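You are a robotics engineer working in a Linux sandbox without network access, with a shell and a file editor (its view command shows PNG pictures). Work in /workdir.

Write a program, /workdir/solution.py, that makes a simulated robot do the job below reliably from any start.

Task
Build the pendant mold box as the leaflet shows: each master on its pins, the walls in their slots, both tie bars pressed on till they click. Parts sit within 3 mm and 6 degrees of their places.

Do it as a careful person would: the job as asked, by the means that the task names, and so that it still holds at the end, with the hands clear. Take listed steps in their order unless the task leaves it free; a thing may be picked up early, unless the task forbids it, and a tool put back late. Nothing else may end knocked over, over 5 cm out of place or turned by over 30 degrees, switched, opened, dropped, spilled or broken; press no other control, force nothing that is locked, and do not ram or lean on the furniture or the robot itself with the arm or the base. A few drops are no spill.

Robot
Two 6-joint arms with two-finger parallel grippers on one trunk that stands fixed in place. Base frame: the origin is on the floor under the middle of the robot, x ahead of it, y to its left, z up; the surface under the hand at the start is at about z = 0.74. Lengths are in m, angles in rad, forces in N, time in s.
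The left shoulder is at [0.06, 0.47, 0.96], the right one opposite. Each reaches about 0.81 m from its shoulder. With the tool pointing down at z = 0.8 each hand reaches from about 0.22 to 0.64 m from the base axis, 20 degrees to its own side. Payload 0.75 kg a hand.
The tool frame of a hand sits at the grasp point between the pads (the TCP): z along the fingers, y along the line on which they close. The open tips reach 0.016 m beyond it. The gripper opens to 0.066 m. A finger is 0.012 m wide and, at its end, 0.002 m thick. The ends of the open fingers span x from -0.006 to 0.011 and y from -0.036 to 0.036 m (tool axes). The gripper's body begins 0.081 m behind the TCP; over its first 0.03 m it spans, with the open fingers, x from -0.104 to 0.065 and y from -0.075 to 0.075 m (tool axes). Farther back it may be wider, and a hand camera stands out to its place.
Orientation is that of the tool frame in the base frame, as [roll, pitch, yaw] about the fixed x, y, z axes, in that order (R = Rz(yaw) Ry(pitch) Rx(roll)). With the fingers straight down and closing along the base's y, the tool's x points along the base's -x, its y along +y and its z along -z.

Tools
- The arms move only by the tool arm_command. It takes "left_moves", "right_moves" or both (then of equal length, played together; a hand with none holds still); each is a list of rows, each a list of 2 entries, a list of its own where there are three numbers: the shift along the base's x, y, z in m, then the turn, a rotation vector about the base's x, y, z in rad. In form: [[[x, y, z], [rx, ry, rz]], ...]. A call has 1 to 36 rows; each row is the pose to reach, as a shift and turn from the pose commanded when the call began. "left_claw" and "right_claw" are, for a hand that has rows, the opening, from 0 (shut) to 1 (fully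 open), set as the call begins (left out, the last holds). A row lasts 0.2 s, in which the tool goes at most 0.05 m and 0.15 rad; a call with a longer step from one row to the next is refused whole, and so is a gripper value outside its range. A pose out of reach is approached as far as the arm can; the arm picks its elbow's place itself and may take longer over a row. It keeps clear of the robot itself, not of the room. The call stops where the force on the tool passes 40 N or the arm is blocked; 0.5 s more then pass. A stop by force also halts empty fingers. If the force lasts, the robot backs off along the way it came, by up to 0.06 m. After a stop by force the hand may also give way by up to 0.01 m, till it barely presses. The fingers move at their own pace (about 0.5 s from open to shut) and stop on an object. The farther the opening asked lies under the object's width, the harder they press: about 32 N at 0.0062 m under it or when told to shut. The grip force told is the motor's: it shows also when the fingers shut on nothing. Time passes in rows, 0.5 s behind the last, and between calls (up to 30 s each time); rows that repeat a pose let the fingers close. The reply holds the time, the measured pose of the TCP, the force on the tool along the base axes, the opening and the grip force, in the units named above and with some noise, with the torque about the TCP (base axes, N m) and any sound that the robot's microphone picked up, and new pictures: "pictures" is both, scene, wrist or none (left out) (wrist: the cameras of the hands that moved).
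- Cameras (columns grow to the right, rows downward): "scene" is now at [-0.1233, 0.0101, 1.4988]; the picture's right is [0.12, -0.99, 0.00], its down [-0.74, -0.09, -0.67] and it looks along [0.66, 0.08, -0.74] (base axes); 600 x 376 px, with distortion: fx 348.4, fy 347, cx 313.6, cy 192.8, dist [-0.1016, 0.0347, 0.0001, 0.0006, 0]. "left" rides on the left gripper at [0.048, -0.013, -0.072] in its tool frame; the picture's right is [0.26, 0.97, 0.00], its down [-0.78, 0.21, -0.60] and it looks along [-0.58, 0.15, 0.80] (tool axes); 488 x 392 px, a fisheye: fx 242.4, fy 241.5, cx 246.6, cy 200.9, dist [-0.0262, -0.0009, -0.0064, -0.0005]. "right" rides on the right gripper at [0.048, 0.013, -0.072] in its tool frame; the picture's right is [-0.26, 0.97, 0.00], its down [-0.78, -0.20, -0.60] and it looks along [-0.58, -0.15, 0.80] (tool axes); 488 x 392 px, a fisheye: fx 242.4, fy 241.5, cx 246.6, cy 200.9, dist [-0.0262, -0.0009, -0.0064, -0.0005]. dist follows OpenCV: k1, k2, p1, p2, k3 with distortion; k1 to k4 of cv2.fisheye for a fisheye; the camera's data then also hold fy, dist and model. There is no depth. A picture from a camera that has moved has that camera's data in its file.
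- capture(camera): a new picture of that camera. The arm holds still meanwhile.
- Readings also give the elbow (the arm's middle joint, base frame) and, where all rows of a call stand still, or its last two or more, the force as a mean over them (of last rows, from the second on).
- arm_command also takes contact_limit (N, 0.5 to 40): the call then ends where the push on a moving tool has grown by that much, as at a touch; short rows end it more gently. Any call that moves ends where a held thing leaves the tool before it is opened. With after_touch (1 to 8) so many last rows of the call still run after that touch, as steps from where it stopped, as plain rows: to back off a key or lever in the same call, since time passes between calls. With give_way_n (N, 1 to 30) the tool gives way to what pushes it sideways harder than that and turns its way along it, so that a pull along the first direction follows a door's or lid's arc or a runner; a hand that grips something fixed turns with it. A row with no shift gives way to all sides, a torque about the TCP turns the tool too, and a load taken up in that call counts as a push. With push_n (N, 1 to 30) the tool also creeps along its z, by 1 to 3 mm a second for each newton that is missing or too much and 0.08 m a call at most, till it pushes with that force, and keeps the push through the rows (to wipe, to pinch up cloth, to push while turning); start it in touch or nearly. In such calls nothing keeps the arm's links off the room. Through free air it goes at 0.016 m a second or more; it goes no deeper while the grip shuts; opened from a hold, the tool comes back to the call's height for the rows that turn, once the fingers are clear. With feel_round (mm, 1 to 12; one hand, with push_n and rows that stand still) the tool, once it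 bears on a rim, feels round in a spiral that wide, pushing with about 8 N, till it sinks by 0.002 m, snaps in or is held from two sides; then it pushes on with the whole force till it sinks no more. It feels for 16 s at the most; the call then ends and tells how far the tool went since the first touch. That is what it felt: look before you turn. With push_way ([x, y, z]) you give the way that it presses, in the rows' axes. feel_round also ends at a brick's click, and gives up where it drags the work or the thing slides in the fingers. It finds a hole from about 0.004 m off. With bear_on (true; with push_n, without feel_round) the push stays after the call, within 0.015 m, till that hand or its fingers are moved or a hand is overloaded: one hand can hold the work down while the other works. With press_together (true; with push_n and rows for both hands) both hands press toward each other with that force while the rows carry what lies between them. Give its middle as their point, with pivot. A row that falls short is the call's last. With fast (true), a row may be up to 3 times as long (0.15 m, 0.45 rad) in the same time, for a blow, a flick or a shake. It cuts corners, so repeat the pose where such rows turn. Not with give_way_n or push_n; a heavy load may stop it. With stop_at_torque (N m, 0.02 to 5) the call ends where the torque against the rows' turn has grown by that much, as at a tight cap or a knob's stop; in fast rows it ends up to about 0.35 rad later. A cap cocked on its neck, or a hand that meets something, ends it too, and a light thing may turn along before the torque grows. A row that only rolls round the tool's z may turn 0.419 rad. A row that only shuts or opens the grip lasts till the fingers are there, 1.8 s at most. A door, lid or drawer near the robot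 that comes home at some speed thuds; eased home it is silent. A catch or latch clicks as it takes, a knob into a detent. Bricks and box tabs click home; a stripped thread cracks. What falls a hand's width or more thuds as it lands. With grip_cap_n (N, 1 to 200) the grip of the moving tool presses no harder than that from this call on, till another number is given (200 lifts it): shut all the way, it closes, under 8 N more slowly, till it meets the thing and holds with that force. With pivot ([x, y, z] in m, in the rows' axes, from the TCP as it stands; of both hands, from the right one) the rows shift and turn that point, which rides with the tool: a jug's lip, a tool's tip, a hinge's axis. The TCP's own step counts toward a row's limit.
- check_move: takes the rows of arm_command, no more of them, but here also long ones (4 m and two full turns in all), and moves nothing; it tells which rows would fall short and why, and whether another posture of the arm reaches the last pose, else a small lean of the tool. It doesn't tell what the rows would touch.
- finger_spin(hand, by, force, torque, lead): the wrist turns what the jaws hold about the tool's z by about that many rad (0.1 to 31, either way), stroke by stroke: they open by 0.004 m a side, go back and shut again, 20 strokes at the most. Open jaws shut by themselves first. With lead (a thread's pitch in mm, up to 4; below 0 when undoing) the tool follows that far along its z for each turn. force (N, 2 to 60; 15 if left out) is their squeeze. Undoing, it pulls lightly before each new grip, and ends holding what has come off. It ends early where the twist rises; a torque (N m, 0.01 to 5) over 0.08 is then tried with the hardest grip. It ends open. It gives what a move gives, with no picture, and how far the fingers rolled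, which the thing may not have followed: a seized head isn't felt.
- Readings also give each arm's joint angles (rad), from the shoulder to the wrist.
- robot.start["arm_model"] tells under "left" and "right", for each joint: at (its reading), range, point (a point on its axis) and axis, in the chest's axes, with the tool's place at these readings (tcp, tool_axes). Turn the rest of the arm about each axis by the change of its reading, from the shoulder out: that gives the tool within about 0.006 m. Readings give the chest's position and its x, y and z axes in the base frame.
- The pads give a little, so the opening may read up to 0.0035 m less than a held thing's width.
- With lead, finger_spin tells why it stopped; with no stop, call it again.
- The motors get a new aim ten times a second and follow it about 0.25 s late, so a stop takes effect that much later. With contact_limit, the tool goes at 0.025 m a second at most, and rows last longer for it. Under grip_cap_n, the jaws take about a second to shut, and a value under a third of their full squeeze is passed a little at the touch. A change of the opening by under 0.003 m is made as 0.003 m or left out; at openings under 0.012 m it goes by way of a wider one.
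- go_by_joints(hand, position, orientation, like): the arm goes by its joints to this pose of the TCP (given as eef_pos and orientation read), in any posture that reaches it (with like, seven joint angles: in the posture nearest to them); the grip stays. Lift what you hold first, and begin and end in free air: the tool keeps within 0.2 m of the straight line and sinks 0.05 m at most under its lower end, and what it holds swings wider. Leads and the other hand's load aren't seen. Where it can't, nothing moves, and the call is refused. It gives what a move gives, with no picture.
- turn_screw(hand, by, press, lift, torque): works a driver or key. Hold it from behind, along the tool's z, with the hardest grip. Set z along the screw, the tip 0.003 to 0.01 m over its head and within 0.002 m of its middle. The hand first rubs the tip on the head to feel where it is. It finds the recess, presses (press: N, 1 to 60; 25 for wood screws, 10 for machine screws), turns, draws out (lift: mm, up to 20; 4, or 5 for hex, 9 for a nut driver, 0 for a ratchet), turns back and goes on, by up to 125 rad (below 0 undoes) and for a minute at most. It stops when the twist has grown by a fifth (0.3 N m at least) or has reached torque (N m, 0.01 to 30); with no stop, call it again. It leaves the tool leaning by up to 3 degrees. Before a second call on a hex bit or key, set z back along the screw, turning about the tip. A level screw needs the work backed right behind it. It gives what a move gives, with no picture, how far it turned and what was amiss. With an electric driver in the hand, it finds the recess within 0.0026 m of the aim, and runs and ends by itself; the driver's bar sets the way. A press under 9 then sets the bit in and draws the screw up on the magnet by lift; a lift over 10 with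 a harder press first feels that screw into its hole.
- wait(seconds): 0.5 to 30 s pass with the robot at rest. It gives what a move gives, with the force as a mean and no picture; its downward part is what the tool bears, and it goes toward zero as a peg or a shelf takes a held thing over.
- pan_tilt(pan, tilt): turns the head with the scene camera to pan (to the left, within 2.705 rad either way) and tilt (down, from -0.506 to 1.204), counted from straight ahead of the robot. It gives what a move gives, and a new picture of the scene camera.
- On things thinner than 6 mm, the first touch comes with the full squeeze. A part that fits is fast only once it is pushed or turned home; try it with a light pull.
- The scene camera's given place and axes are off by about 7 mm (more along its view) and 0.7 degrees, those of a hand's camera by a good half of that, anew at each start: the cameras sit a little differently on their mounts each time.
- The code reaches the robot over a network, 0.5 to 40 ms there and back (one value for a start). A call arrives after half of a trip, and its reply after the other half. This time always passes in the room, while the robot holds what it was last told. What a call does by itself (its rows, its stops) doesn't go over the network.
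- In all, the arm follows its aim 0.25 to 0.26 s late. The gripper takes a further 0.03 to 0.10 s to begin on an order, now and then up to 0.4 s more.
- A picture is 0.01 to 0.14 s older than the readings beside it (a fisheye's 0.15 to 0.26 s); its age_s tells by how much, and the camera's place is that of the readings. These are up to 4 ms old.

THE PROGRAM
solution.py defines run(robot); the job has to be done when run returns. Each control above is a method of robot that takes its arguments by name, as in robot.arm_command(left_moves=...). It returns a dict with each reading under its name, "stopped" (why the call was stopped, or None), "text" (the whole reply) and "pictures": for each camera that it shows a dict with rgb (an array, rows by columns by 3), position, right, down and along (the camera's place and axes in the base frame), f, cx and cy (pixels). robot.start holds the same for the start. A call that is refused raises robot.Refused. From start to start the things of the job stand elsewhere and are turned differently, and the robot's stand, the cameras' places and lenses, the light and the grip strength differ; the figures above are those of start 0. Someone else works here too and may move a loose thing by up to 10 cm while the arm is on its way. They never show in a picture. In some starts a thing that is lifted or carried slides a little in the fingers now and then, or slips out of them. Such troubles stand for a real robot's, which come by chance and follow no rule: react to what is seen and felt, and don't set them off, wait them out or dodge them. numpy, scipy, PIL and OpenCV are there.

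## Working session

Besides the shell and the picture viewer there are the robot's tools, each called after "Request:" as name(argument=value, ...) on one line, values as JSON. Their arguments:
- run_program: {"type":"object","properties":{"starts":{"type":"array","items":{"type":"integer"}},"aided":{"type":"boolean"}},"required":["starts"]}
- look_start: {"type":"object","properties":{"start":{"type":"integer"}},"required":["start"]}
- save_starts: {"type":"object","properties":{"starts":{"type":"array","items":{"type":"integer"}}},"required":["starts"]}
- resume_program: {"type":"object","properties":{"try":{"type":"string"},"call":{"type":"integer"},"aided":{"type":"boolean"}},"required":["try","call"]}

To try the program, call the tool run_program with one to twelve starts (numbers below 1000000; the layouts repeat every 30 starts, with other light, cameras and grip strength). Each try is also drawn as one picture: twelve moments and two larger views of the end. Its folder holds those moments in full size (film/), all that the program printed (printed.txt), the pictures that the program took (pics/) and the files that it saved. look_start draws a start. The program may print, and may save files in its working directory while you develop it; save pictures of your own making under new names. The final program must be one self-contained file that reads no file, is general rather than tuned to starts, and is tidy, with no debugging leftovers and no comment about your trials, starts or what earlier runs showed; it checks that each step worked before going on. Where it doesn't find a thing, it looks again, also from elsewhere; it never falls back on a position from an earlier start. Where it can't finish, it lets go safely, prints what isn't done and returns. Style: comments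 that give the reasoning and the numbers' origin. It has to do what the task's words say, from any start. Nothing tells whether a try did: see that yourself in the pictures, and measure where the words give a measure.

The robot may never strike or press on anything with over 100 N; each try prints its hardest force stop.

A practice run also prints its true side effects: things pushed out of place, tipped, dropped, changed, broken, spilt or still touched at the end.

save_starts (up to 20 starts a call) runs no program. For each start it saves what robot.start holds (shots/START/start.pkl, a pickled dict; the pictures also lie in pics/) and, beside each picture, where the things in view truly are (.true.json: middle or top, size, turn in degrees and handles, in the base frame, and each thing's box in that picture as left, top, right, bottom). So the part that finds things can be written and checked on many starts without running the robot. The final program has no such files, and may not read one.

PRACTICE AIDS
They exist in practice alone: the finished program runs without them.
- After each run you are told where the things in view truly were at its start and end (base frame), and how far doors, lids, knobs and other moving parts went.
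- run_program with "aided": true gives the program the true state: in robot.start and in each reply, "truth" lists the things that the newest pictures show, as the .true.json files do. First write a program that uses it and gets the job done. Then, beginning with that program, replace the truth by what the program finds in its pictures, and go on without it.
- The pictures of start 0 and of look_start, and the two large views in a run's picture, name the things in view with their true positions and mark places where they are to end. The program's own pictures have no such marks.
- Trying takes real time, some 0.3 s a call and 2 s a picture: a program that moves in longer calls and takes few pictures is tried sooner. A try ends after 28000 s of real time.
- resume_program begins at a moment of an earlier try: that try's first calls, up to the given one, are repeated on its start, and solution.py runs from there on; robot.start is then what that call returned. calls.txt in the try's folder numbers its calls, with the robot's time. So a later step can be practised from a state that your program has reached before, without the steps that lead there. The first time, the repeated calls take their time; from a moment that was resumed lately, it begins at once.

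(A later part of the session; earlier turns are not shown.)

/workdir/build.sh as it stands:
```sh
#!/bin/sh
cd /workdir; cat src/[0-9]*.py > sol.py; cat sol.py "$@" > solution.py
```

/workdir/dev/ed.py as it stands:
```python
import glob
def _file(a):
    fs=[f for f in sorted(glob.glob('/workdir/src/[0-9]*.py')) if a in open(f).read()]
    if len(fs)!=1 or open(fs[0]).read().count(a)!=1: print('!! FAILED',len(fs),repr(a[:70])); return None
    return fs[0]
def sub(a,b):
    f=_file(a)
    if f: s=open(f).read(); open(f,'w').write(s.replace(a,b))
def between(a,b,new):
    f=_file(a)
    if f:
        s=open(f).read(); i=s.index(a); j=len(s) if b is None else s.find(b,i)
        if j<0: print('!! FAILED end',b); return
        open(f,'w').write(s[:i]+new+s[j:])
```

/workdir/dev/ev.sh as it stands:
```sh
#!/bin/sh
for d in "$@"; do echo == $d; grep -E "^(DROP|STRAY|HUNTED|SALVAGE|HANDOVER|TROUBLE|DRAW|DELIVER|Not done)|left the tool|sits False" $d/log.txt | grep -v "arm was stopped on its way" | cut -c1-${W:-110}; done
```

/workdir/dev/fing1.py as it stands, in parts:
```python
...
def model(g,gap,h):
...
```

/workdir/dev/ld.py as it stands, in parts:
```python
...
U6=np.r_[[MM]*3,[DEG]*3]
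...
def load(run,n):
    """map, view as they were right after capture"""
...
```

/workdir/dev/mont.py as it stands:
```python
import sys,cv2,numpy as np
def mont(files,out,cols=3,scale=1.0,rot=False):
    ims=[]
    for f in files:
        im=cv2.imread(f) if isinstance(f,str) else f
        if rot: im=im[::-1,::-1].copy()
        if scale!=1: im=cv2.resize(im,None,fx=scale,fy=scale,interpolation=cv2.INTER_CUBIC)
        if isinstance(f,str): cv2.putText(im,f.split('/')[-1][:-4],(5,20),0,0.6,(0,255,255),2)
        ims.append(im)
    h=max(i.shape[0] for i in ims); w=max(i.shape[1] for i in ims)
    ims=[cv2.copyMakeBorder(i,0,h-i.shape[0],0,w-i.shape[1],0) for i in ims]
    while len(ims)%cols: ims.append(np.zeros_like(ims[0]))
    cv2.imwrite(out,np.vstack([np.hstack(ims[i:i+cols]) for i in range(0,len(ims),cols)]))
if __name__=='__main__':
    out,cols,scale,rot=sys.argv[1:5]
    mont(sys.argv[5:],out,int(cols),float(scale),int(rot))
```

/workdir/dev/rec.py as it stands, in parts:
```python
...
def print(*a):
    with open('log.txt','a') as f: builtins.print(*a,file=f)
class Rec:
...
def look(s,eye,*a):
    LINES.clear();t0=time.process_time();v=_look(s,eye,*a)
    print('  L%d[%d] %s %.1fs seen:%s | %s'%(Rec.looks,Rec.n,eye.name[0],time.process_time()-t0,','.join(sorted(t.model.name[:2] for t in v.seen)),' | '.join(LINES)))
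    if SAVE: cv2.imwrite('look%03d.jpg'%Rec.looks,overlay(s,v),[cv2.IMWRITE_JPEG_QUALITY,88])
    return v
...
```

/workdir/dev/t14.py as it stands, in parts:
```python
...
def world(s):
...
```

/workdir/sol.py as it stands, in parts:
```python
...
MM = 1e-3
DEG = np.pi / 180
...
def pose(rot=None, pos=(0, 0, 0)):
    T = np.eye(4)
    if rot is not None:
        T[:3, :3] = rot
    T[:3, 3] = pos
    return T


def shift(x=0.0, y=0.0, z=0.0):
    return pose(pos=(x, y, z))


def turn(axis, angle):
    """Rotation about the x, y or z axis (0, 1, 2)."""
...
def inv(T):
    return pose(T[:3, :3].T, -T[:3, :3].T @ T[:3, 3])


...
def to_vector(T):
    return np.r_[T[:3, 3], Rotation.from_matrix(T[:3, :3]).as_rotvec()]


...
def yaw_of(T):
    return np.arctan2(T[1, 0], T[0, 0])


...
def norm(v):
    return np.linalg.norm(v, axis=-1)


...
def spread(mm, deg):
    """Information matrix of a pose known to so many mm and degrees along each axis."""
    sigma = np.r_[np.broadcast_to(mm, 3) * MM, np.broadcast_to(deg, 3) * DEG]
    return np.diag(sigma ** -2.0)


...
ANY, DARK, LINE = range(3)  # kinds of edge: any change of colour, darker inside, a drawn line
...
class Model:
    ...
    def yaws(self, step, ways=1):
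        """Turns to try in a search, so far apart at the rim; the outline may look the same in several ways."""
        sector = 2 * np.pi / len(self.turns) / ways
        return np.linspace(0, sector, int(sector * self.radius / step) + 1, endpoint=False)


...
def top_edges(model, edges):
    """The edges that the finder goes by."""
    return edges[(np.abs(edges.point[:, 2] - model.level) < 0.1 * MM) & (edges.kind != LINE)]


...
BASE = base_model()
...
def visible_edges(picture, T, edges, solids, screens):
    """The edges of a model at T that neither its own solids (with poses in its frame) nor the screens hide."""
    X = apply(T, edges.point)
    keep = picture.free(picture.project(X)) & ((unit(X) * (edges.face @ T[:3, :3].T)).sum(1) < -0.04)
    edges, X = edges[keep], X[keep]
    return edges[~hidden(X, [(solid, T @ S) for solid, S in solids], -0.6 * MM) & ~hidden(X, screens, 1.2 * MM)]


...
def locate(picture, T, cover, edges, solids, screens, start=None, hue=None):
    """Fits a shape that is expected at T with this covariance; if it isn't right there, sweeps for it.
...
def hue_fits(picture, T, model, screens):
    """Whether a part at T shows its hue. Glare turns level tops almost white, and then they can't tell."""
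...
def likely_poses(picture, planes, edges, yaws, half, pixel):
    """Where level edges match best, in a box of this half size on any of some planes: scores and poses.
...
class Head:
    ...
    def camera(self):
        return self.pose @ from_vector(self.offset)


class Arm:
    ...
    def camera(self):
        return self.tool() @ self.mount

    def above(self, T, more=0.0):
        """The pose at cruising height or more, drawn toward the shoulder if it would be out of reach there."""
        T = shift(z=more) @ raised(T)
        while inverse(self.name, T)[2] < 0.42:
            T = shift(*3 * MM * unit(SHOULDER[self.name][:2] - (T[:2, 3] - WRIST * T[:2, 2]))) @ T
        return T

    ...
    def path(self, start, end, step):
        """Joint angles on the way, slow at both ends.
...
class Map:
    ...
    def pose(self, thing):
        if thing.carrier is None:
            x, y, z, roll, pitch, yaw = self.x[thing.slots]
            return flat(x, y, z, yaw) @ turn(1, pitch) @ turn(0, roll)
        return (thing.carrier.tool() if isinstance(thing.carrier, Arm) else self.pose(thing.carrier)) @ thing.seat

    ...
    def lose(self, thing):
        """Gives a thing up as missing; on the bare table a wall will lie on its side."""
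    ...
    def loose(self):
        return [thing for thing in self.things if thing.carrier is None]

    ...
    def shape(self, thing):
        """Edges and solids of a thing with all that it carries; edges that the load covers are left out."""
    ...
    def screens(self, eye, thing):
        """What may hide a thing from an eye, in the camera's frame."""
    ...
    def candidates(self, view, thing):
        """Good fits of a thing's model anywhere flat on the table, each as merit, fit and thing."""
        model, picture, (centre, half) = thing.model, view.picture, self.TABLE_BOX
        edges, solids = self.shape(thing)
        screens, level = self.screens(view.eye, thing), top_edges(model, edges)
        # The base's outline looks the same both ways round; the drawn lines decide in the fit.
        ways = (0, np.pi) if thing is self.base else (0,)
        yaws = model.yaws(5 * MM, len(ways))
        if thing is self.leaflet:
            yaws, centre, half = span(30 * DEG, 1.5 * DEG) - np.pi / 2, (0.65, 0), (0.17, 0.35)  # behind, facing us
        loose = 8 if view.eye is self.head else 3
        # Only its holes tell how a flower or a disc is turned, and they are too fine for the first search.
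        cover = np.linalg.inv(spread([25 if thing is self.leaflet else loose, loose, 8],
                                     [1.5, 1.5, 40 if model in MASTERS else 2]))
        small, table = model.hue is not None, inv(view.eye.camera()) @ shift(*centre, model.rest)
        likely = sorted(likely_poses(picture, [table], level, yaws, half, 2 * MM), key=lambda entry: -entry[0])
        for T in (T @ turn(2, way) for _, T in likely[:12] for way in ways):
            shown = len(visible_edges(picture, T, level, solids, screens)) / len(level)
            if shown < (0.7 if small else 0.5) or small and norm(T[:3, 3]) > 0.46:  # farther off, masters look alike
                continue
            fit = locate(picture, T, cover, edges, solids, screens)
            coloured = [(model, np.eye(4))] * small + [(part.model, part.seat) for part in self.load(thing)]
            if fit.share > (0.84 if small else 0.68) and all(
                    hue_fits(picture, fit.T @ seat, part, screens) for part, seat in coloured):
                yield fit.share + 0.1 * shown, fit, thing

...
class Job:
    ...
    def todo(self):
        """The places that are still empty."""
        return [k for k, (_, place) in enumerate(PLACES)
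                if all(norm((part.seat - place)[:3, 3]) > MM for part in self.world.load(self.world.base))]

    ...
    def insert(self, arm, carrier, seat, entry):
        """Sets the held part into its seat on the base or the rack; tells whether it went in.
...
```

```bash
cd /workdir && cat > /tmp/a.py <<'E'
import sys; sys.path.insert(0,'dev'); sys.path.insert(0,'.')
from ld import *
for n in (75,82,83,84,85,86):
    w,v=load('028_start254',n); w.rack.known=True
    thing=w.base; model=BASE; picture=v.picture; centre,half=w.TABLE_BOX
    truth=inv(v.eye.camera())@w.pose(thing)
    w.lose(thing)
    edges,solids=w.shape(thing); screens=w.screens(v.eye,thing); level=top_edges(model,edges)
    print(n,v.eye.name,'dist',norm(truth[:3,3]).round(3),'shown at truth',len(visible_edges(picture,truth,level,solids,screens))/len(level),len(visible_edges(picture,truth,level,[],screens))/len(level))
    table=inv(v.eye.camera())@shift(*centre,model.rest)
    likely=sorted(likely_poses(picture,[table],level,model.yaws(5*MM,2),half,2*MM),key=lambda e:-e[0])
    cover=np.linalg.inv(spread([3,3,8],[1.5,1.5,2]))
    for sc,T0 in likely[:4]:
      for way in (0,np.pi):
        T=T0@turn(2,way)
        shown=len(visible_edges(picture,T,level,solids,screens))/len(level)
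        fit=locate(picture,T,cover,edges,solids,screens)
        print('   %.2f'%sc,(to_vector(inv(truth)@T)/U6).round(0),'shown %.2f share %.2f'%(shown,fit.share),[int(hue_fits(picture,fit.T@p.seat,p.model,screens)) for p in w.load(thing)])
E
python /tmp/a.py;  python dev/mont.py v/a.png 3 1 0 runs/028_start254/look08[2-7].jpg
```

```text
75 left dist 0.156 shown at truth 0.28068303094983993 0.39487726787620064
   0.44 [-8. -8. -0.  0.  0. -0.] shown 0.31 share 0.74 [1, 1, 1, 1, 1, 1, 1, 1]
   0.44 [ -8.  -8.  -0.   0.  -0. 180.] shown 0.29 share 0.30 [0, 0, 0, 1, 1, 1, 1, 1]
82 left dist 0.278 shown at truth 0.40981856990394877 0.5272145144076841
   0.76 [-4.  6. -0.  0. -0. -0.] shown 0.41 share 0.83 [1, 1, 1, 1, 1, 1, 1, 1]
   0.76 [ -4.   6.  -0.  -0.  -0. 180.] shown 0.41 share 0.54 [1, 0, 1, 0, 1, 1, 1, 1]
   0.25 [ 23.  29.  -0.  -0.   0. -96.] shown 0.34 share 0.31 [0, 0, 0, 0, 1, 1, 0, 0]
   0.25 [23. 29. -0.  0.  0. 84.] shown 0.34 share 0.28 [0, 0, 0, 0, 0, 0, 1, 1]
83 left dist 0.277 shown at truth 0.33084311632870866 0.512273212379936
   0.75 [ 2.  4.  0.  0.  0. -0.] shown 0.32 share 0.79 [1, 1, 1, 1, 1, 1, 1, 1]
   0.75 [  2.   4.   0.   0.   0. 180.] shown 0.32 share 0.54 [0, 0, 0, 0, 1, 1, 1, 1]
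84 left dist 0.285 shown at truth 0.3895410885805763 0.6275346851654215
   0.52 [-13.   1.  -0.  -0.  -0.   2.] shown 0.34 share 0.85 [1, 1, 1, 1, 1, 1, 1, 1]
   0.52 [ -13.    1.   -0.    0.   -0. -178.] shown 0.35 share 0.50 [0, 0, 0, 1, 1, 1, 1, 1]
   0.37 [-45. -11.  -0.  -0.   0.  -0.] shown 0.34 share 0.28 [0, 0, 0, 0, 0, 0, 1, 0]
   0.37 [-45. -11.  -0.  -0.   0. 180.] shown 0.34 share 0.30 [0, 0, 0, 1, 1, 1, 0, 1]
   0.36 [-74.  -2.  -0.   0.   0.  -2.] shown 0.32 share 0.33 [0, 0, 0, 0, 1, 0, 1, 1]
   0.36 [-74.  -2.  -0.   0.  -0. 178.] shown 0.32 share 0.32 [0, 0, 0, 0, 1, 1, 1, 0]
85 left dist 0.281 shown at truth 0.3255069370330843 0.6093916755602988
   0.51 [-0. -9. -0.  0.  0. -0.] shown 0.33 share 0.83 [0, 0, 1, 1, 1, 1, 1, 1]
   0.51 [ -0.  -9.  -0.   0.  -0. 180.] shown 0.31 share 0.56 [0, 0, 0, 0, 1, 1, 1, 1]
   0.38 [  1. -54.  -0.   0.   0.  -2.] shown 0.31 share 0.34 [0, 0, 0, 0, 0, 0, 1, 1]
   0.38 [  1. -54.  -0.   0.  -0. 178.] shown 0.30 share 0.32 [0, 0, 0, 0, 1, 1, 0, 0]
   0.29 [-21. -32.  -0.   0.   0.  -0.] shown 0.33 share 0.32 [0, 0, 0, 0, 0, 0, 1, 1]
   0.29 [-21. -32.  -0.   0.  -0. 180.] shown 0.32 share 0.27 [0, 0, 0, 0, 1, 1, 0, 0]
   0.29 [ 20. -33.   0.   0.   0.  -5.] shown 0.32 share 0.29 [0, 0, 0, 0, 1, 0, 0, 1]
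   0.29 [ 20. -33.   0.   0.  -0. 175.] shown 0.31 share 0.30 [0, 0, 0, 0, 1, 1, 1, 0]
86 left dist 0.281 shown at truth 0.3767342582710779 0.608324439701174
   0.58 [-14.   3.  -0.   0.  -0.  -0.] shown 0.36 share 0.89 [1, 1, 1, 1, 1, 1, 1, 1]
   0.58 [-14.   3.  -0.  -0.  -0. 180.] shown 0.36 share 0.54 [0, 0, 0, 0, 1, 1, 1, 1]
   0.38 [-75.   5.  -0.   0.  -0.  -5.] shown 0.36 share 0.37 [0, 0, 0, 0, 1, 0, 1, 0]
   0.38 [-75.   5.  -0.  -0.  -0. 175.] shown 0.37 share 0.37 [0, 0, 0, 0, 1, 0, 1, 0]
   0.37 [-49.   2.  -0.   0.  -0.  -2.] shown 0.32 share 0.29 [0, 0, 0, 0, 1, 0, 1, 0]
   0.37 [-49.   2.  -0.  -0.  -0. 178.] shown 0.32 share 0.31 [0, 0, 0, 0, 1, 0, 1, 0][ WARN:0@0.008] global loadsave.cpp:275 findDecoder imread_('runs/028_start254/look08[2-7].jpg'): can't open/read file: check file path/integrity
Traceback (most recent call last):
  File "/workdir/dev/mont.py", line 16, in <module>
    mont(sys.argv[5:],out,int(cols),float(scale),int(rot))
    ~~~~^^^^^^^^^^^^^^^^^^^^^^^^^^^^^^^^^^^^^^^^^^^^^^^^^^
  File "/workdir/dev/mont.py", line 10, in mont
    h=max(i.shape[0] for i in ims); w=max(i.shape[1] for i in ims)
  File "/workdir/dev/mont.py", line 10, in <genexpr>
    h=max(i.shape[0] for i in ims); w=max(i.shape[1] for i in ims)
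          ^^^^^^^
AttributeError: 'NoneType' object has no attribute 'shape'
```

View /workdir/v/a.png

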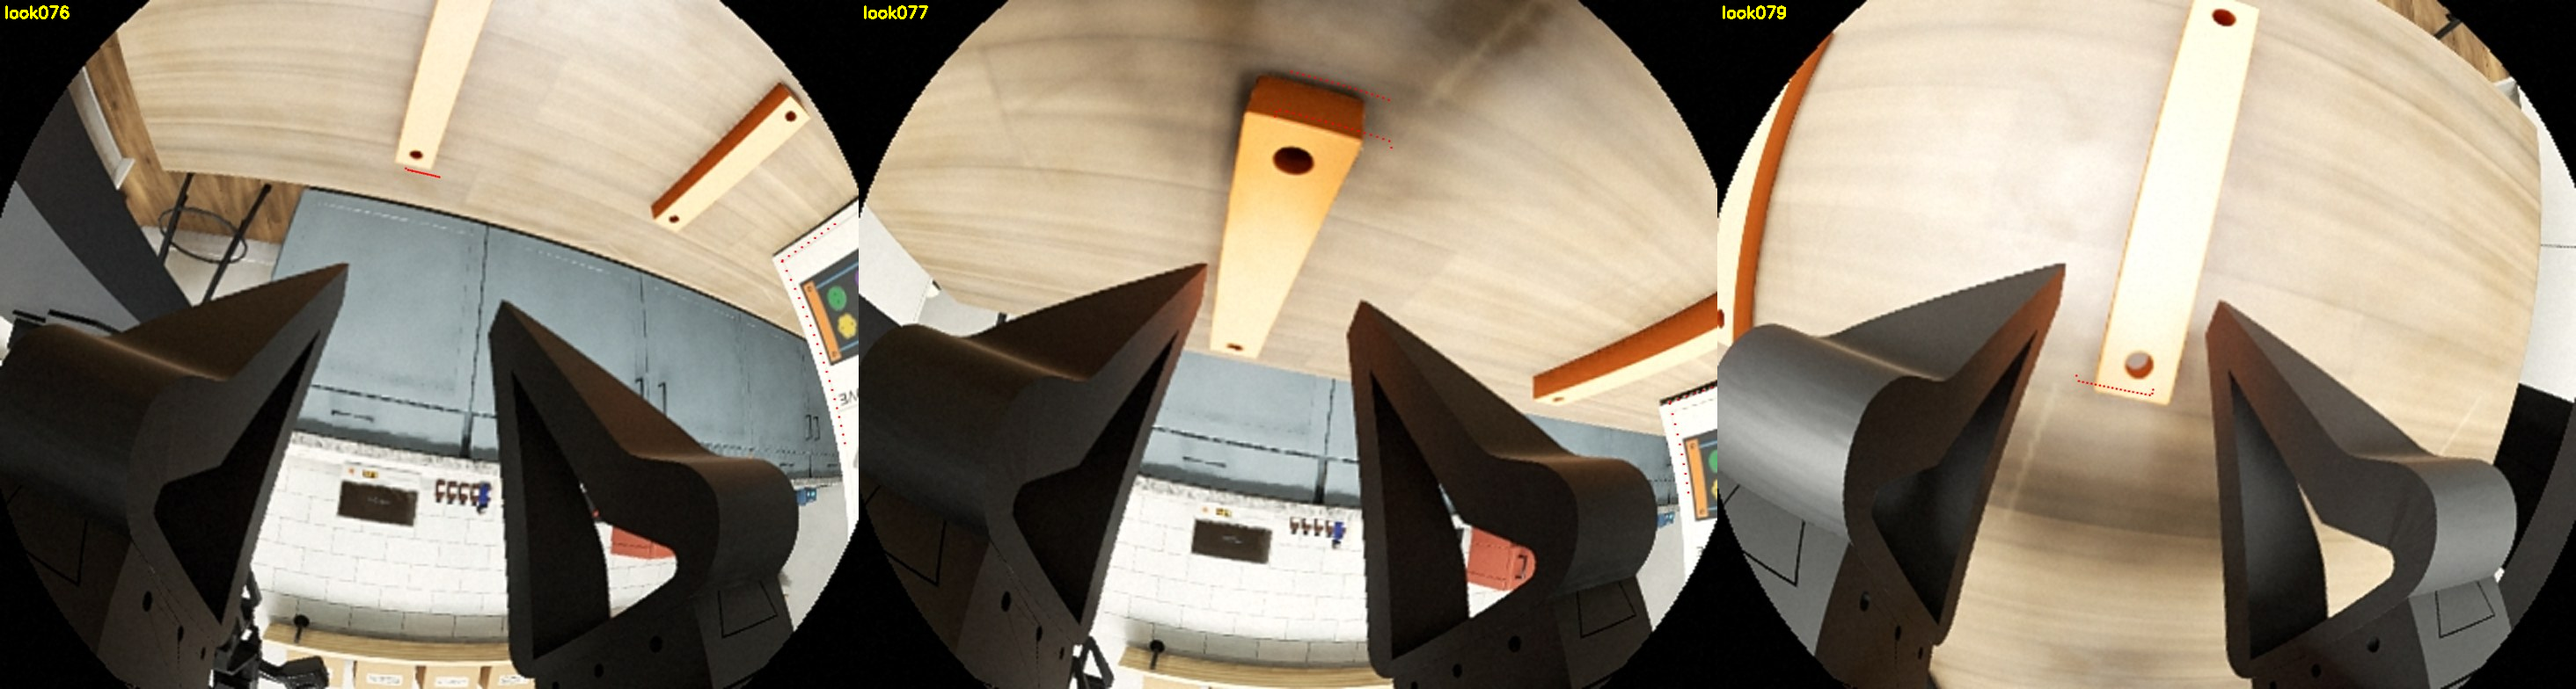

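```bash
cd /workdir && cat > /tmp/e.py <<'E'
import sys; sys.path.insert(0,'dev')
from ed import *
sub('''    """The edges that the finder goes by."""
    return edges[(np.abs(edges.point[:, 2] - model.level) < 0.1 * MM) & (edges.kind != LINE)]
''','''    """The edges that the finder goes by: all at one height, and to be seen from above."""
    return edges[(np.abs(edges.point[:, 2] - model.level) < 0.1 * MM) & (edges.face[:, 2] > 0.1) & (edges.kind != LINE)]
''')
sub('''            shown = len(visible_edges(picture, T, level, solids, screens)) / len(level)
            if shown < (0.7''','''            shown = len(visible_edges(picture, T, level, [], screens)) / len(level)
            if shown < (0.7''')
sub('''            coloured = [(model, np.eye(4))] * small + [(part.model, part.seat) for part in self.load(thing)]
''','')
sub('''        likely = sorted(likely_poses(picture, [table], level, yaws, half, 2 * MM), key=lambda entry: -entry[0])
''','''        coloured = [(model, np.eye(4))] * small + [(w.model, w.seat) for w in self.load(thing) if thing is self.rack]
        likely = sorted(likely_poses(picture, [table], level, yaws, half, 2 * MM), key=lambda entry: -entry[0])
''')
E
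python /tmp/e.py; ./build.sh dev/rec.py; cat > /tmp/a.py <<'E'
import sys; sys.path.insert(0,'dev'); sys.path.insert(0,'.')
from ld import *
for n in (75,82,83,84,85,86,87,88):
    w,v=load('028_start254',n); w.rack.known=True; w.capture=lambda eye:v
    for t in w.loose():
        if t.known and t is not w.leaflet: w.lose(t)
    w.look(v.eye,0.45)
    print(n,[(t.model.name[:5],np.round(w.pose(t)[:2,3],3).tolist(),round(yaw_of(w.pose(t))/DEG)) for t in w.loose() if t.known][2:],w.base.known and np.round(w.pose(w.base)[:2,3],3))
E
python /tmp/a.py; cat dev/drop.py | head -60
```

```text
75 [] False
82 [('rack', [0.337, 0.337], -67)] [0.541 0.196]
83 [('rack', [0.337, 0.337], -67)] [0.542 0.193]
84 [('rack', [0.337, 0.337], -67)] [0.542 0.19 ]
85 [('rack', [0.337, 0.337], -67), ('tie b', [0.579, -0.102], 89)] [0.543 0.193]
86 [('rack', [0.337, 0.337], -67)] [0.54  0.189]
87 [('rack', [0.337, 0.337], -67)] [0.542 0.192]
88 [('rack', [0.337, 0.337], -67), ('tie b', [0.573, -0.106], 89)] [0.541 0.189]


# ======== development harness: lets parts go at random moments
class Drop:
    P={'master':0,'wall':0.5,'bar':0};rng=None;left=None;frac=None;done=set()
_pick0=Job.pick
def pick(s,plan):
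    if Drop.rng is None: Drop.rng=np.random.default_rng(int(abs(s.robot.start['left_eef_pos'][0])*1e5))
    part=plan.part;Drop.left=None
    if part not in Drop.done and Drop.rng.random()<Drop.P[part.kind.name.split()[-1]]:
        Drop.left=Drop.rng.choice([0,1,2,3],p=[.35,.3,.2,.15] if part.kind in WALLS else [0,.4,.35,.25])
    Drop.done.add(part)
    return _pick0(s,plan)
Job.pick=pick
_move0=Arm.move
def move(s,*t,**k):
    if s.held and Drop.left is not None:
        if Drop.left==0: Drop.frac,Drop.left=Drop.rng.uniform(.1,1),None
        else: Drop.left-=1
    return _move0(s,*t,**k)
Arm.move=move
_send0=Arm.send
def send(s,commands,**o):
    if Drop.frac is None: return _send0(s,commands,**o)
    f,Drop.frac=Drop.frac,None
    _send0(s,commands[:int(f*len(commands))+1],**o)
    print('DROP[%d] L%d'%(Rec.n,Rec.looks),s.held.model.name,rpy(Rec.job.world.pose(s.held)))
    _send0(s,[s.command]*3,**s.claw(s.gap+8*MM));_send0(s,[s.command]*5,**s.claw(0))
    return False
Arm.send=send
class Abort(Exception): pass
Drop.t0=time.time();Drop.tr=[]
_attempt0=Job.attempt
def attempt(s,action):
    r=_attempt0(s,action)
    if r: Drop.tr.append(str(r))
    if sum('not found' in t for t in Drop.tr)>=2 or time.time()-Drop.t0>1800 or len(Drop.tr)>3 and len(set(Drop.tr[-4:]))==1: raise Abort(str(r))
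    return r
Job.attempt=attempt
```

```bash
cd /workdir && cat > dev/forget.py <<'E'


# ======== development harness: makes the map forget things at random moments
class Forget:
    rng=None;t0=time.time();tr=[]
class Abort(Exception): pass
_step1=Job.step
def step(s):
    if Forget.rng is None: Forget.rng=np.random.default_rng(int(abs(s.robot.start['left_eef_pos'][0])*1e5))
    if s.planner and not s.troubles and Forget.rng.random()<0.15:
        print('DROP[%d] forget all, todo %d'%(Rec.n,len(s.todo())))
        for t in s.world.loose():
            if t.known and t is not s.world.leaflet: s.world.lose(t)
    return _step1(s)
Job.step=step
_insert1=Job.insert
def insert(s,arm,carrier,seat,entry):
    if Forget.rng.random()<0.15:
        print('DROP[%d] shift base, todo %d'%(Rec.n,len(s.todo())))
        a=Forget.rng.uniform(0,6.3);s.world.x[carrier.slots[:2]]+=0.04*np.array([np.cos(a),np.sin(a)])
    return _insert1(s,arm,carrier,seat,entry)
Job.insert=insert
_attempt1=Job.attempt
def attempt(s,action):
    r=_attempt1(s,action)
    if r: Forget.tr.append(str(r))
    if sum('not found' in t for t in Forget.tr)>=2 or time.time()-Forget.t0>2400 or len(Forget.tr)>5 and len(set(Forget.tr[-6:]))==1: raise Abort(str(r))
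    return r
Job.attempt=attempt
E
./build.sh dev/rec.py dev/forget.py
```

```text
(no output)
```

Request:
run_program(starts=[254,260,261,262,263,264,266,267])

```text
start 254: the program ran to its end; ended at 1051 s after 465 calls; force stops 0; side effects: none; picture: runs/029_start254/film.png
truly, at the start (base frame, m): mold box base middle [0.515, 0.111, 0.776], turned 105.0 degrees; heart master middle [0.354, 0.229, 0.746], turned -93.0 degrees; flower master middle [0.256, 0.186, 0.745], turned -164.0 degrees; teardrop master middle [0.345, 0.075, 0.746], turned -15.0 degrees; disc master middle [0.249, 0.057, 0.746], turned -162.0 degrees; long mold wall middle [0.267, 0.31, 0.77], turned -68.0 degrees; short mold wall middle [0.314, 0.329, 0.77], turned -68.0 degrees; long mold wall middle [0.36, 0.348, 0.77], turned -68.0 degrees; short mold wall middle [0.406, 0.367, 0.77], turned -68.0 degrees; tie bar middle [0.399, -0.117, 0.747], turned -1.0 degrees; tie bar middle [0.569, -0.1, 0.747], turned 179.0 degrees; wall rack middle [0.337, 0.339, 0.749], turned -68.0 degrees
truly, at the end (base frame, m): mold box base middle [0.494, 0.139, 0.776], turned 98.0 degrees; heart master middle [0.476, 0.103, 0.762], turned 98.0 degrees; flower master middle [0.465, 0.168, 0.762], turned 98.0 degrees; teardrop master middle [0.522, 0.109, 0.762], turned 98.0 degrees; disc master middle [0.514, 0.175, 0.762], turned -82.0 degrees; long mold wall middle [0.44, 0.131, 0.778], turned 98.0 degrees; short mold wall middle [0.484, 0.213, 0.778], turned -172.0 degrees; long mold wall middle [0.548, 0.147, 0.778], turned 98.0 degrees; short mold wall middle [0.505, 0.064, 0.778], turned -172.0 degrees; tie bar middle [0.505, 0.062, 0.808], turned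 98.0 degrees; tie bar middle [0.483, 0.216, 0.808], turned 98.0 degrees; wall rack middle [0.336, 0.339, 0.749], turned -67.0 degrees
END placed 10 latched 2 calls 465 looks 127 real 1222s cpu 280s

start 260: the program ran to its end; ended at 1186 s after 568 calls; force stops 0; side effects: none; picture: runs/029_start260/film.png
truly, at the start (base frame, m): mold box base middle [0.517, 0.037, 0.776], turned 142.0 degrees; heart master middle [0.293, -0.215, 0.746], turned -10.0 degrees; flower master middle [0.31, 0.031, 0.746], turned -179.0 degrees; teardrop master middle [0.289, -0.278, 0.746], turned -9.0 degrees; disc master middle [0.356, 0.086, 0.746], turned -98.0 degrees; long mold wall middle [0.284, 0.279, 0.77], turned -112.0 degrees; short mold wall middle [0.331, 0.26, 0.77], turned -112.0 degrees; long mold wall middle [0.377, 0.242, 0.77], turned -112.0 degrees; short mold wall middle [0.423, 0.223, 0.77], turned -112.0 degrees; tie bar middle [0.397, -0.187, 0.747], turned 4.0 degrees; tie bar middle [0.538, -0.238, 0.747], turned -17.0 degrees; wall rack middle [0.354, 0.251, 0.749], turned -112.0 degrees
truly, at the end (base frame, m): mold box base middle [0.429, 0.071, 0.776], turned 178.0 degrees; heart master middle [0.461, 0.047, 0.762], turned 178.0 degrees; flower master middle [0.395, 0.048, 0.762], turned 178.0 degrees; teardrop master middle [0.462, 0.093, 0.762], turned 177.0 degrees; disc master middle [0.397, 0.096, 0.762], turned 178.0 degrees; long mold wall middle [0.431, 0.125, 0.778], turned 178.0 degrees; short mold wall middle [0.504, 0.067, 0.778], turned 88.0 degrees; long mold wall middle [0.427, 0.016, 0.778], turned 178.0 degrees; short mold wall middle [0.354, 0.074, 0.778], turned 88.0 degrees; tie bar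 middle [0.351, 0.074, 0.808], turned 178.0 degrees; tie bar middle [0.507, 0.067, 0.808], turned -3.0 degrees; wall rack middle [0.35, 0.253, 0.749], turned -112.0 degrees
END placed 10 latched 2 calls 568 looks 155 real 1259s cpu 248s

start 261: the program ran to its end; ended at 807 s after 416 calls; force stops 0; side effects: none; picture: runs/029_start261/film.png
truly, at the start (base frame, m): mold box base middle [0.424, 0.131, 0.776], turned 175.0 degrees; heart master middle [0.336, -0.078, 0.746], turned 133.0 degrees; flower master middle [0.246, -0.108, 0.746], turned 27.0 degrees; teardrop master middle [0.271, 0.084, 0.746], turned -5.0 degrees; disc master middle [0.504, -0.158, 0.746], turned 130.0 degrees; long mold wall middle [0.382, 0.332, 0.77], turned -86.0 degrees; short mold wall middle [0.431, 0.336, 0.77], turned -86.0 degrees; long mold wall middle [0.481, 0.339, 0.77], turned -86.0 degrees; short mold wall middle [0.531, 0.343, 0.77], turned -86.0 degrees; tie bar middle [0.431, -0.196, 0.747], turned -16.0 degrees; tie bar middle [0.316, -0.226, 0.747], turned -77.0 degrees; wall rack middle [0.456, 0.337, 0.749], turned -86.0 degrees; pendant mold box leaflet middle [0.753, 0.125, 0.873], turned -101.0 degrees
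truly, at the end (base frame, m): mold box base middle [0.424, 0.131, 0.776], turned 175.0 degrees; heart master middle [0.456, 0.105, 0.762], turned 174.0 degrees; flower master middle [0.389, 0.11, 0.762], turned -5.0 degrees; teardrop master middle [0.459, 0.151, 0.762], turned 175.0 degrees; disc master middle [0.394, 0.158, 0.762], turned 175.0 degrees; long mold wall middle [0.429, 0.186, 0.778], turned -5.0 degrees; short mold wall middle [0.499, 0.125, 0.778], turned -95.0 degrees; long mold wall middle [0.42, 0.076, 0.778], turned -5.0 degrees; short mold wall middle [0.35, 0.137, 0.778], turned -95.0 degrees; tie bar middle [0.502, 0.124, 0.808], turned -5.0 degrees; tie bar middle [0.347, 0.138, 0.808], turned 175.0 degrees; wall rack middle [0.452, 0.338, 0.749], turned -85.0 degrees
END placed 10 latched 2 calls 416 looks 113 real 860s cpu 151s

start 262: the program ran to its end; ended at 1067 s after 484 calls; force stops 0; side effects: none; picture: runs/029_start262/film.png
truly, at the start (base frame, m): mold box base middle [0.486, 0.124, 0.776], turned -38.0 degrees; heart master middle [0.316, -0.027, 0.746], turned 159.0 degrees; flower master middle [0.26, -0.19, 0.746], turned 131.0 degrees; teardrop master middle [0.329, 0.113, 0.746], turned -162.0 degrees; disc master middle [0.248, 0.069, 0.746], turned 31.0 degrees; long mold wall middle [0.254, 0.327, 0.77], turned -82.0 degrees; short mold wall middle [0.303, 0.334, 0.77], turned -82.0 degrees; long mold wall middle [0.353, 0.341, 0.77], turned -82.0 degrees; short mold wall middle [0.402, 0.347, 0.77], turned -82.0 degrees; tie bar middle [0.416, -0.084, 0.747], turned -14.0 degrees; tie bar middle [0.51, -0.094, 0.747], turned 18.0 degrees; wall rack middle [0.328, 0.337, 0.749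], turned -82.0 degrees
truly, at the end (base frame, m): mold box base middle [0.428, 0.161, 0.776], turned -53.0 degrees; heart master middle [0.426, 0.201, 0.762], turned -53.0 degrees; flower master middle [0.467, 0.149, 0.762], turned 127.0 degrees; teardrop master middle [0.39, 0.174, 0.762], turned -53.0 degrees; disc master middle [0.428, 0.121, 0.762], turned -50.0 degrees; long mold wall middle [0.472, 0.194, 0.778], turned 127.0 degrees; long mold wall middle [0.384, 0.128, 0.778], turned -53.0 degrees; short mold wall middle [0.473, 0.101, 0.778], turned 37.0 degrees; tie bar middle [0.381, 0.224, 0.808], turned 127.0 degrees; tie bar middle [0.474, 0.099, 0.808], turned -53.0 degrees; wall rack middle [0.324, 0.337, 0.749], turned -82.0 degrees
END placed 10 latched 2 calls 484 looks 136 real 1256s cpu 258s

start 263: the program ran to its end; ended at 1005 s after 564 calls; force stops 0; side effects: none; picture: runs/029_start263/film.png
truly, at the start (base frame, m): mold box base middle [0.524, 0.1, 0.776], turned -176.0 degrees; heart master middle [0.282, 0.175, 0.746], turned 145.0 degrees; flower master middle [0.27, -0.023, 0.746], turned 123.0 degrees; teardrop master middle [0.361, 0.127, 0.746], turned -123.0 degrees; disc master middle [0.333, -0.094, 0.746], turned -180.0 degrees; long mold wall middle [0.401, 0.316, 0.77], turned -115.0 degrees; short mold wall middle [0.446, 0.295, 0.77], turned -115.0 degrees; long mold wall middle [0.492, 0.275, 0.77], turned -115.0 degrees; short mold wall middle [0.537, 0.254, 0.77], turned -115.0 degrees; tie bar middle [0.458, -0.119, 0.747], turned -179.0 degrees; tie bar middle [0.586, -0.047, 0.747], turned -72.0 degrees; wall rack middle [0.469, 0.285, 0.749], turned -115.0 degrees
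truly, at the end (base frame, m): mold box base middle [0.508, 0.107, 0.776], turned -173.0 degrees; heart master middle [0.543, 0.089, 0.762], turned -173.0 degrees; flower master middle [0.478, 0.079, 0.762], turned -173.0 degrees; teardrop master middle [0.538, 0.134, 0.762], turned -173.0 degrees; disc master middle [0.472, 0.127, 0.762], turned 7.0 degrees; long mold wall middle [0.515, 0.052, 0.778], turned -173.0 degrees; short mold wall middle [0.582, 0.116, 0.778], turned 97.0 degrees; long mold wall middle [0.501, 0.162, 0.778], turned -173.0 degrees; short mold wall middle [0.433, 0.098, 0.778], turned 97.0 degrees; tie bar middle [0.585, 0.117, 0.808], turned -173.0 degrees; tie bar middle [0.43, 0.098, 0.808], turned 7.0 degrees; wall rack middle [0.46, 0.289, 0.749], turned -115.0 degrees
END placed 10 latched 2 calls 564 looks 144 real 1083s cpu 140s

start 264: the program ran to its end; ended at 1251 s after 606 calls; force stops 0; side effects: none; picture: runs/029_start264/film.png
truly, at the start (base frame, m): mold box base middle [0.528, 0.153, 0.776], turned 8.0 degrees; heart master middle [0.37, 0.126, 0.746], turned -37.0 degrees; flower master middle [0.366, -0.01, 0.746], turned -44.0 degrees; teardrop master middle [0.376, -0.187, 0.746], turned 176.0 degrees; disc master middle [0.556, 0.021, 0.746], turned 126.0 degrees; long mold wall middle [0.321, 0.311, 0.77], turned -63.0 degrees; short mold wall middle [0.365, 0.334, 0.77], turned -63.0 degrees; long mold wall middle [0.41, 0.357, 0.77], turned -63.0 degrees; short mold wall middle [0.454, 0.379, 0.77], turned -63.0 degrees; tie bar middle [0.404, -0.098, 0.747], turned -67.0 degrees; tie bar middle [0.594, -0.126, 0.747], turned -166.0 degrees; wall rack middle [0.387, 0.345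, 0.749], turned -63.0 degrees
truly, at the end (base frame, m): mold box base middle [0.529, 0.151, 0.776], turned 7.0 degrees; heart master middle [0.494, 0.169, 0.762], turned 7.0 degrees; flower master middle [0.559, 0.178, 0.762], turned 7.0 degrees; teardrop master middle [0.499, 0.124, 0.762], turned 7.0 degrees; disc master middle [0.565, 0.131, 0.762], turned -173.0 degrees; long mold wall middle [0.522, 0.205, 0.778], turned -173.0 degrees; short mold wall middle [0.455, 0.141, 0.778], turned 97.0 degrees; long mold wall middle [0.536, 0.096, 0.778], turned -173.0 degrees; short mold wall middle [0.603, 0.16, 0.778], turned 97.0 degrees; tie bar middle [0.452, 0.141, 0.808], turned -173.0 degrees; tie bar middle [0.607, 0.16, 0.808], turned -173.0 degrees; wall rack middle [0.384, 0.344, 0.749], turned -63.0 degrees
END placed 10 latched 2 calls 606 looks 163 real 1384s cpu 272s

start 266: the program ran to its end; ended at 966 s after 476 calls; force stops 0; side effects: none; picture: runs/029_start266/film.png
truly, at the start (base frame, m): mold box base middle [0.483, 0.075, 0.776], turned -89.0 degrees; heart master middle [0.515, -0.106, 0.746], turned 25.0 degrees; flower master middle [0.294, -0.037, 0.746], turned -129.0 degrees; teardrop master middle [0.338, 0.056, 0.746], turned 12.0 degrees; disc master middle [0.294, -0.217, 0.746], turned -65.0 degrees; long mold wall middle [0.299, 0.335, 0.77], turned -122.0 degrees; short mold wall middle [0.341, 0.308, 0.77], turned -122.0 degrees; long mold wall middle [0.383, 0.282, 0.77], turned -122.0 degrees; short mold wall middle [0.425, 0.255, 0.77], turned -122.0 degrees; tie bar middle [0.299, -0.123, 0.747], turned 113.0 degrees; tie bar middle [0.444, -0.118, 0.747], turned -2.0 degrees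; wall rack middle [0.362, 0.295, 0.749], turned -122.0 degrees
truly, at the end (base frame, m): mold box base middle [0.474, 0.079, 0.776], turned -95.0 degrees; heart master middle [0.5, 0.11, 0.762], turned -95.0 degrees; flower master middle [0.495, 0.045, 0.762], turned -95.0 degrees; teardrop master middle [0.454, 0.114, 0.762], turned -95.0 degrees; disc master middle [0.447, 0.049, 0.762], turned 85.0 degrees; long mold wall middle [0.529, 0.075, 0.778], turned -95.0 degrees; short mold wall middle [0.481, 0.154, 0.778], turned 175.0 degrees; long mold wall middle [0.419, 0.084, 0.778], turned 85.0 degrees; short mold wall middle [0.468, 0.004, 0.778], turned 175.0 degrees; tie bar middle [0.481, 0.157, 0.808], turned 85.0 degrees; tie bar middle [0.467, 0.002, 0.808], turned -95.0 degrees; wall rack middle [0.36, 0.296, 0.749], turned -122.0 degrees
END placed 10 latched 2 calls 476 looks 130 real 1172s cpu 238s

start 267: the program ran to its end; ended at 834 s after 447 calls; force stops 0; side effects: none; picture: runs/029_start267/film.png
truly, at the start (base frame, m): mold box base middle [0.427, 0.053, 0.776], turned 165.0 degrees; heart master middle [0.319, -0.095, 0.746], turned 58.0 degrees; flower master middle [0.498, -0.164, 0.746], turned 81.0 degrees; teardrop master middle [0.233, -0.265, 0.746], turned 40.0 degrees; disc master middle [0.226, -0.149, 0.746], turned -107.0 degrees; long mold wall middle [0.243, 0.238, 0.77], turned -69.0 degrees; short mold wall middle [0.29, 0.257, 0.77], turned -69.0 degrees; long mold wall middle [0.336, 0.275, 0.77], turned -69.0 degrees; short mold wall middle [0.383, 0.293, 0.77], turned -69.0 degrees; tie bar middle [0.376, -0.158, 0.747], turned -180.0 degrees; tie bar middle [0.249, 0.07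, 0.747], turned -15.0 degrees; wall rack middle [0.313, 0.266, 0.749], turned -69.0 degrees; pendant mold box leaflet middle [0.739, -0.081, 0.873], turned -83.0 degrees
truly, at the end (base frame, m): mold box base middle [0.407, 0.075, 0.776], turned 167.0 degrees; heart master middle [0.434, 0.045, 0.762], turned 167.0 degrees; flower master middle [0.37, 0.059, 0.762], turned -13.0 degrees; teardrop master middle [0.445, 0.09, 0.762], turned 167.0 degrees; disc master middle [0.381, 0.106, 0.762], turned 167.0 degrees; long mold wall middle [0.42, 0.128, 0.778], turned -13.0 degrees; short mold wall middle [0.334, 0.091, 0.778], turned -103.0 degrees; long mold wall middle [0.395, 0.021, 0.778], turned 167.0 degrees; short mold wall middle [0.481, 0.058, 0.778], turned 77.0 degrees; tie bar middle [0.331, 0.092, 0.808], turned -13.0 degrees; tie bar middle [0.483, 0.057, 0.808], turned -13.0 degrees; wall rack middle [0.313, 0.266, 0.749], turned -69.0 degrees
END placed 10 latched 2 calls 447 looks 121 real 905s cpu 145s
```

```bash
cd /workdir; W=100 dev/ev.sh runs/029_* | grep -v "^HUNTED" | head -90
```

```text
== runs/029_start254
DROP[31] forget all, todo 10
STRAY L11 7s disc master [257.  54. 734.] rpy[ 0.  1. 18.] 
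SALVAGE[40] left disc master at [0.253 0.053] merit 1.8 lean 9 width 34
DROP[58] forget all, todo 10
DROP[119] forget all, todo 8
DROP[187] shift base, todo 6
TROUBLE[190] the base has been moved
DELIVER[191] left long wall
DROP[265] forget all, todo 4
DROP[315] shift base, todo 3
TROUBLE[317] the base has been moved
DELIVER[318] left short wall
DROP[339] forget all, todo 2
DROP[399] forget all, todo 1
== runs/029_start260
TROUBLE[19] the flower master has been moved
DROP[41] forget all, todo 10
   [98] stopped in row 6 (left hand): the held thing left the tool; the commanded pose is now the me
STRAY L32 4s flower master [394.  44. 755.] rpy[-1.  1. -4.] 
SALVAGE[109] left flower master at [0.395 0.045] merit 1.0 lean 0 width 33
TROUBLE[162] the heart master was not where it was expected
DROP[219] forget all, todo 7
DROP[418] shift base, todo 3
TROUBLE[420] the base has been moved
DELIVER[421] left short wall
DROP[455] shift base, todo 2
TROUBLE[460] the base has been moved
DELIVER[461] right tie bar
== runs/029_start261
DROP[149] forget all, todo 6
DROP[335] forget all, todo 1
DROP[374] shift base, todo 1
TROUBLE[376] the base has been moved
DELIVER[377] left tie bar
== runs/029_start262
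DROP[46] forget all, todo 10
TROUBLE[51] there is no room to pull the base within reach
TROUBLE[52] there is no room to pull the base within reach
TROUBLE[53] there is no room to pull the base within reach
DROP[114] forget all, todo 8
DROP[183] shift base, todo 7
TROUBLE[186] the base has been moved
DELIVER[187] left teardrop master
TROUBLE[327] the short wall has swung in the fingers
DELIVER[329] left short wall
DROP[330] shift base, todo 3
TROUBLE[332] the base has been moved
DELIVER[333] left short wall
   [407] stopped in row 9 (left hand): the held thing left the tool; the commanded pose is now the m
DROP[428] forget all, todo 1
   [441] stopped in row 9 (left hand): the held thing left the tool; the commanded pose is now the m
== runs/029_start263
DROP[162] shift base, todo 6
TROUBLE[167] the base was not where it was expected
DELIVER[171] left long wall
TROUBLE[368] the short wall did not go in
TROUBLE[458] the tie bar did not click
   [487] stopped in row 5 (right hand): the held thing left the tool; the commanded pose is now the 
== runs/029_start264
DROP[57] shift base, todo 9
TROUBLE[59] the base has been moved
DELIVER[60] left heart master
DROP[82] forget all, todo 8
TROUBLE[353] the short wall has swung in the fingers
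DELIVER[355] left short wall
TROUBLE[374] the short wall has swung in the fingers
DELIVER[376] left short wall
TROUBLE[395] the short wall has swung in the fingers
DELIVER[405] left short wall
DROP[424] forget all, todo 3
DROP[470] forget all, todo 2
== runs/029_start266
DROP[111] shift base, todo 8
TROUBLE[115] the base has been moved
DELIVER[116] right disc master
DROP[178] shift base, todo 6
TROUBLE[182] the base was not where it was expected
DELIVER[186] left long wall
DROP[223] shift base, todo 5
TROUBLE[227] the base has been moved
DELIVER[228] left long wall
DROP[267] shift base, todo 4
TROUBLE[270] the base was not where it was expected
DELIVER[274] left short wall
== runs/029_start267
DROP[133] shift base, todo 8
TROUBLE[135] the base has been moved
DELIVER[136] right disc master
DROP[245] forget all, todo 5
```

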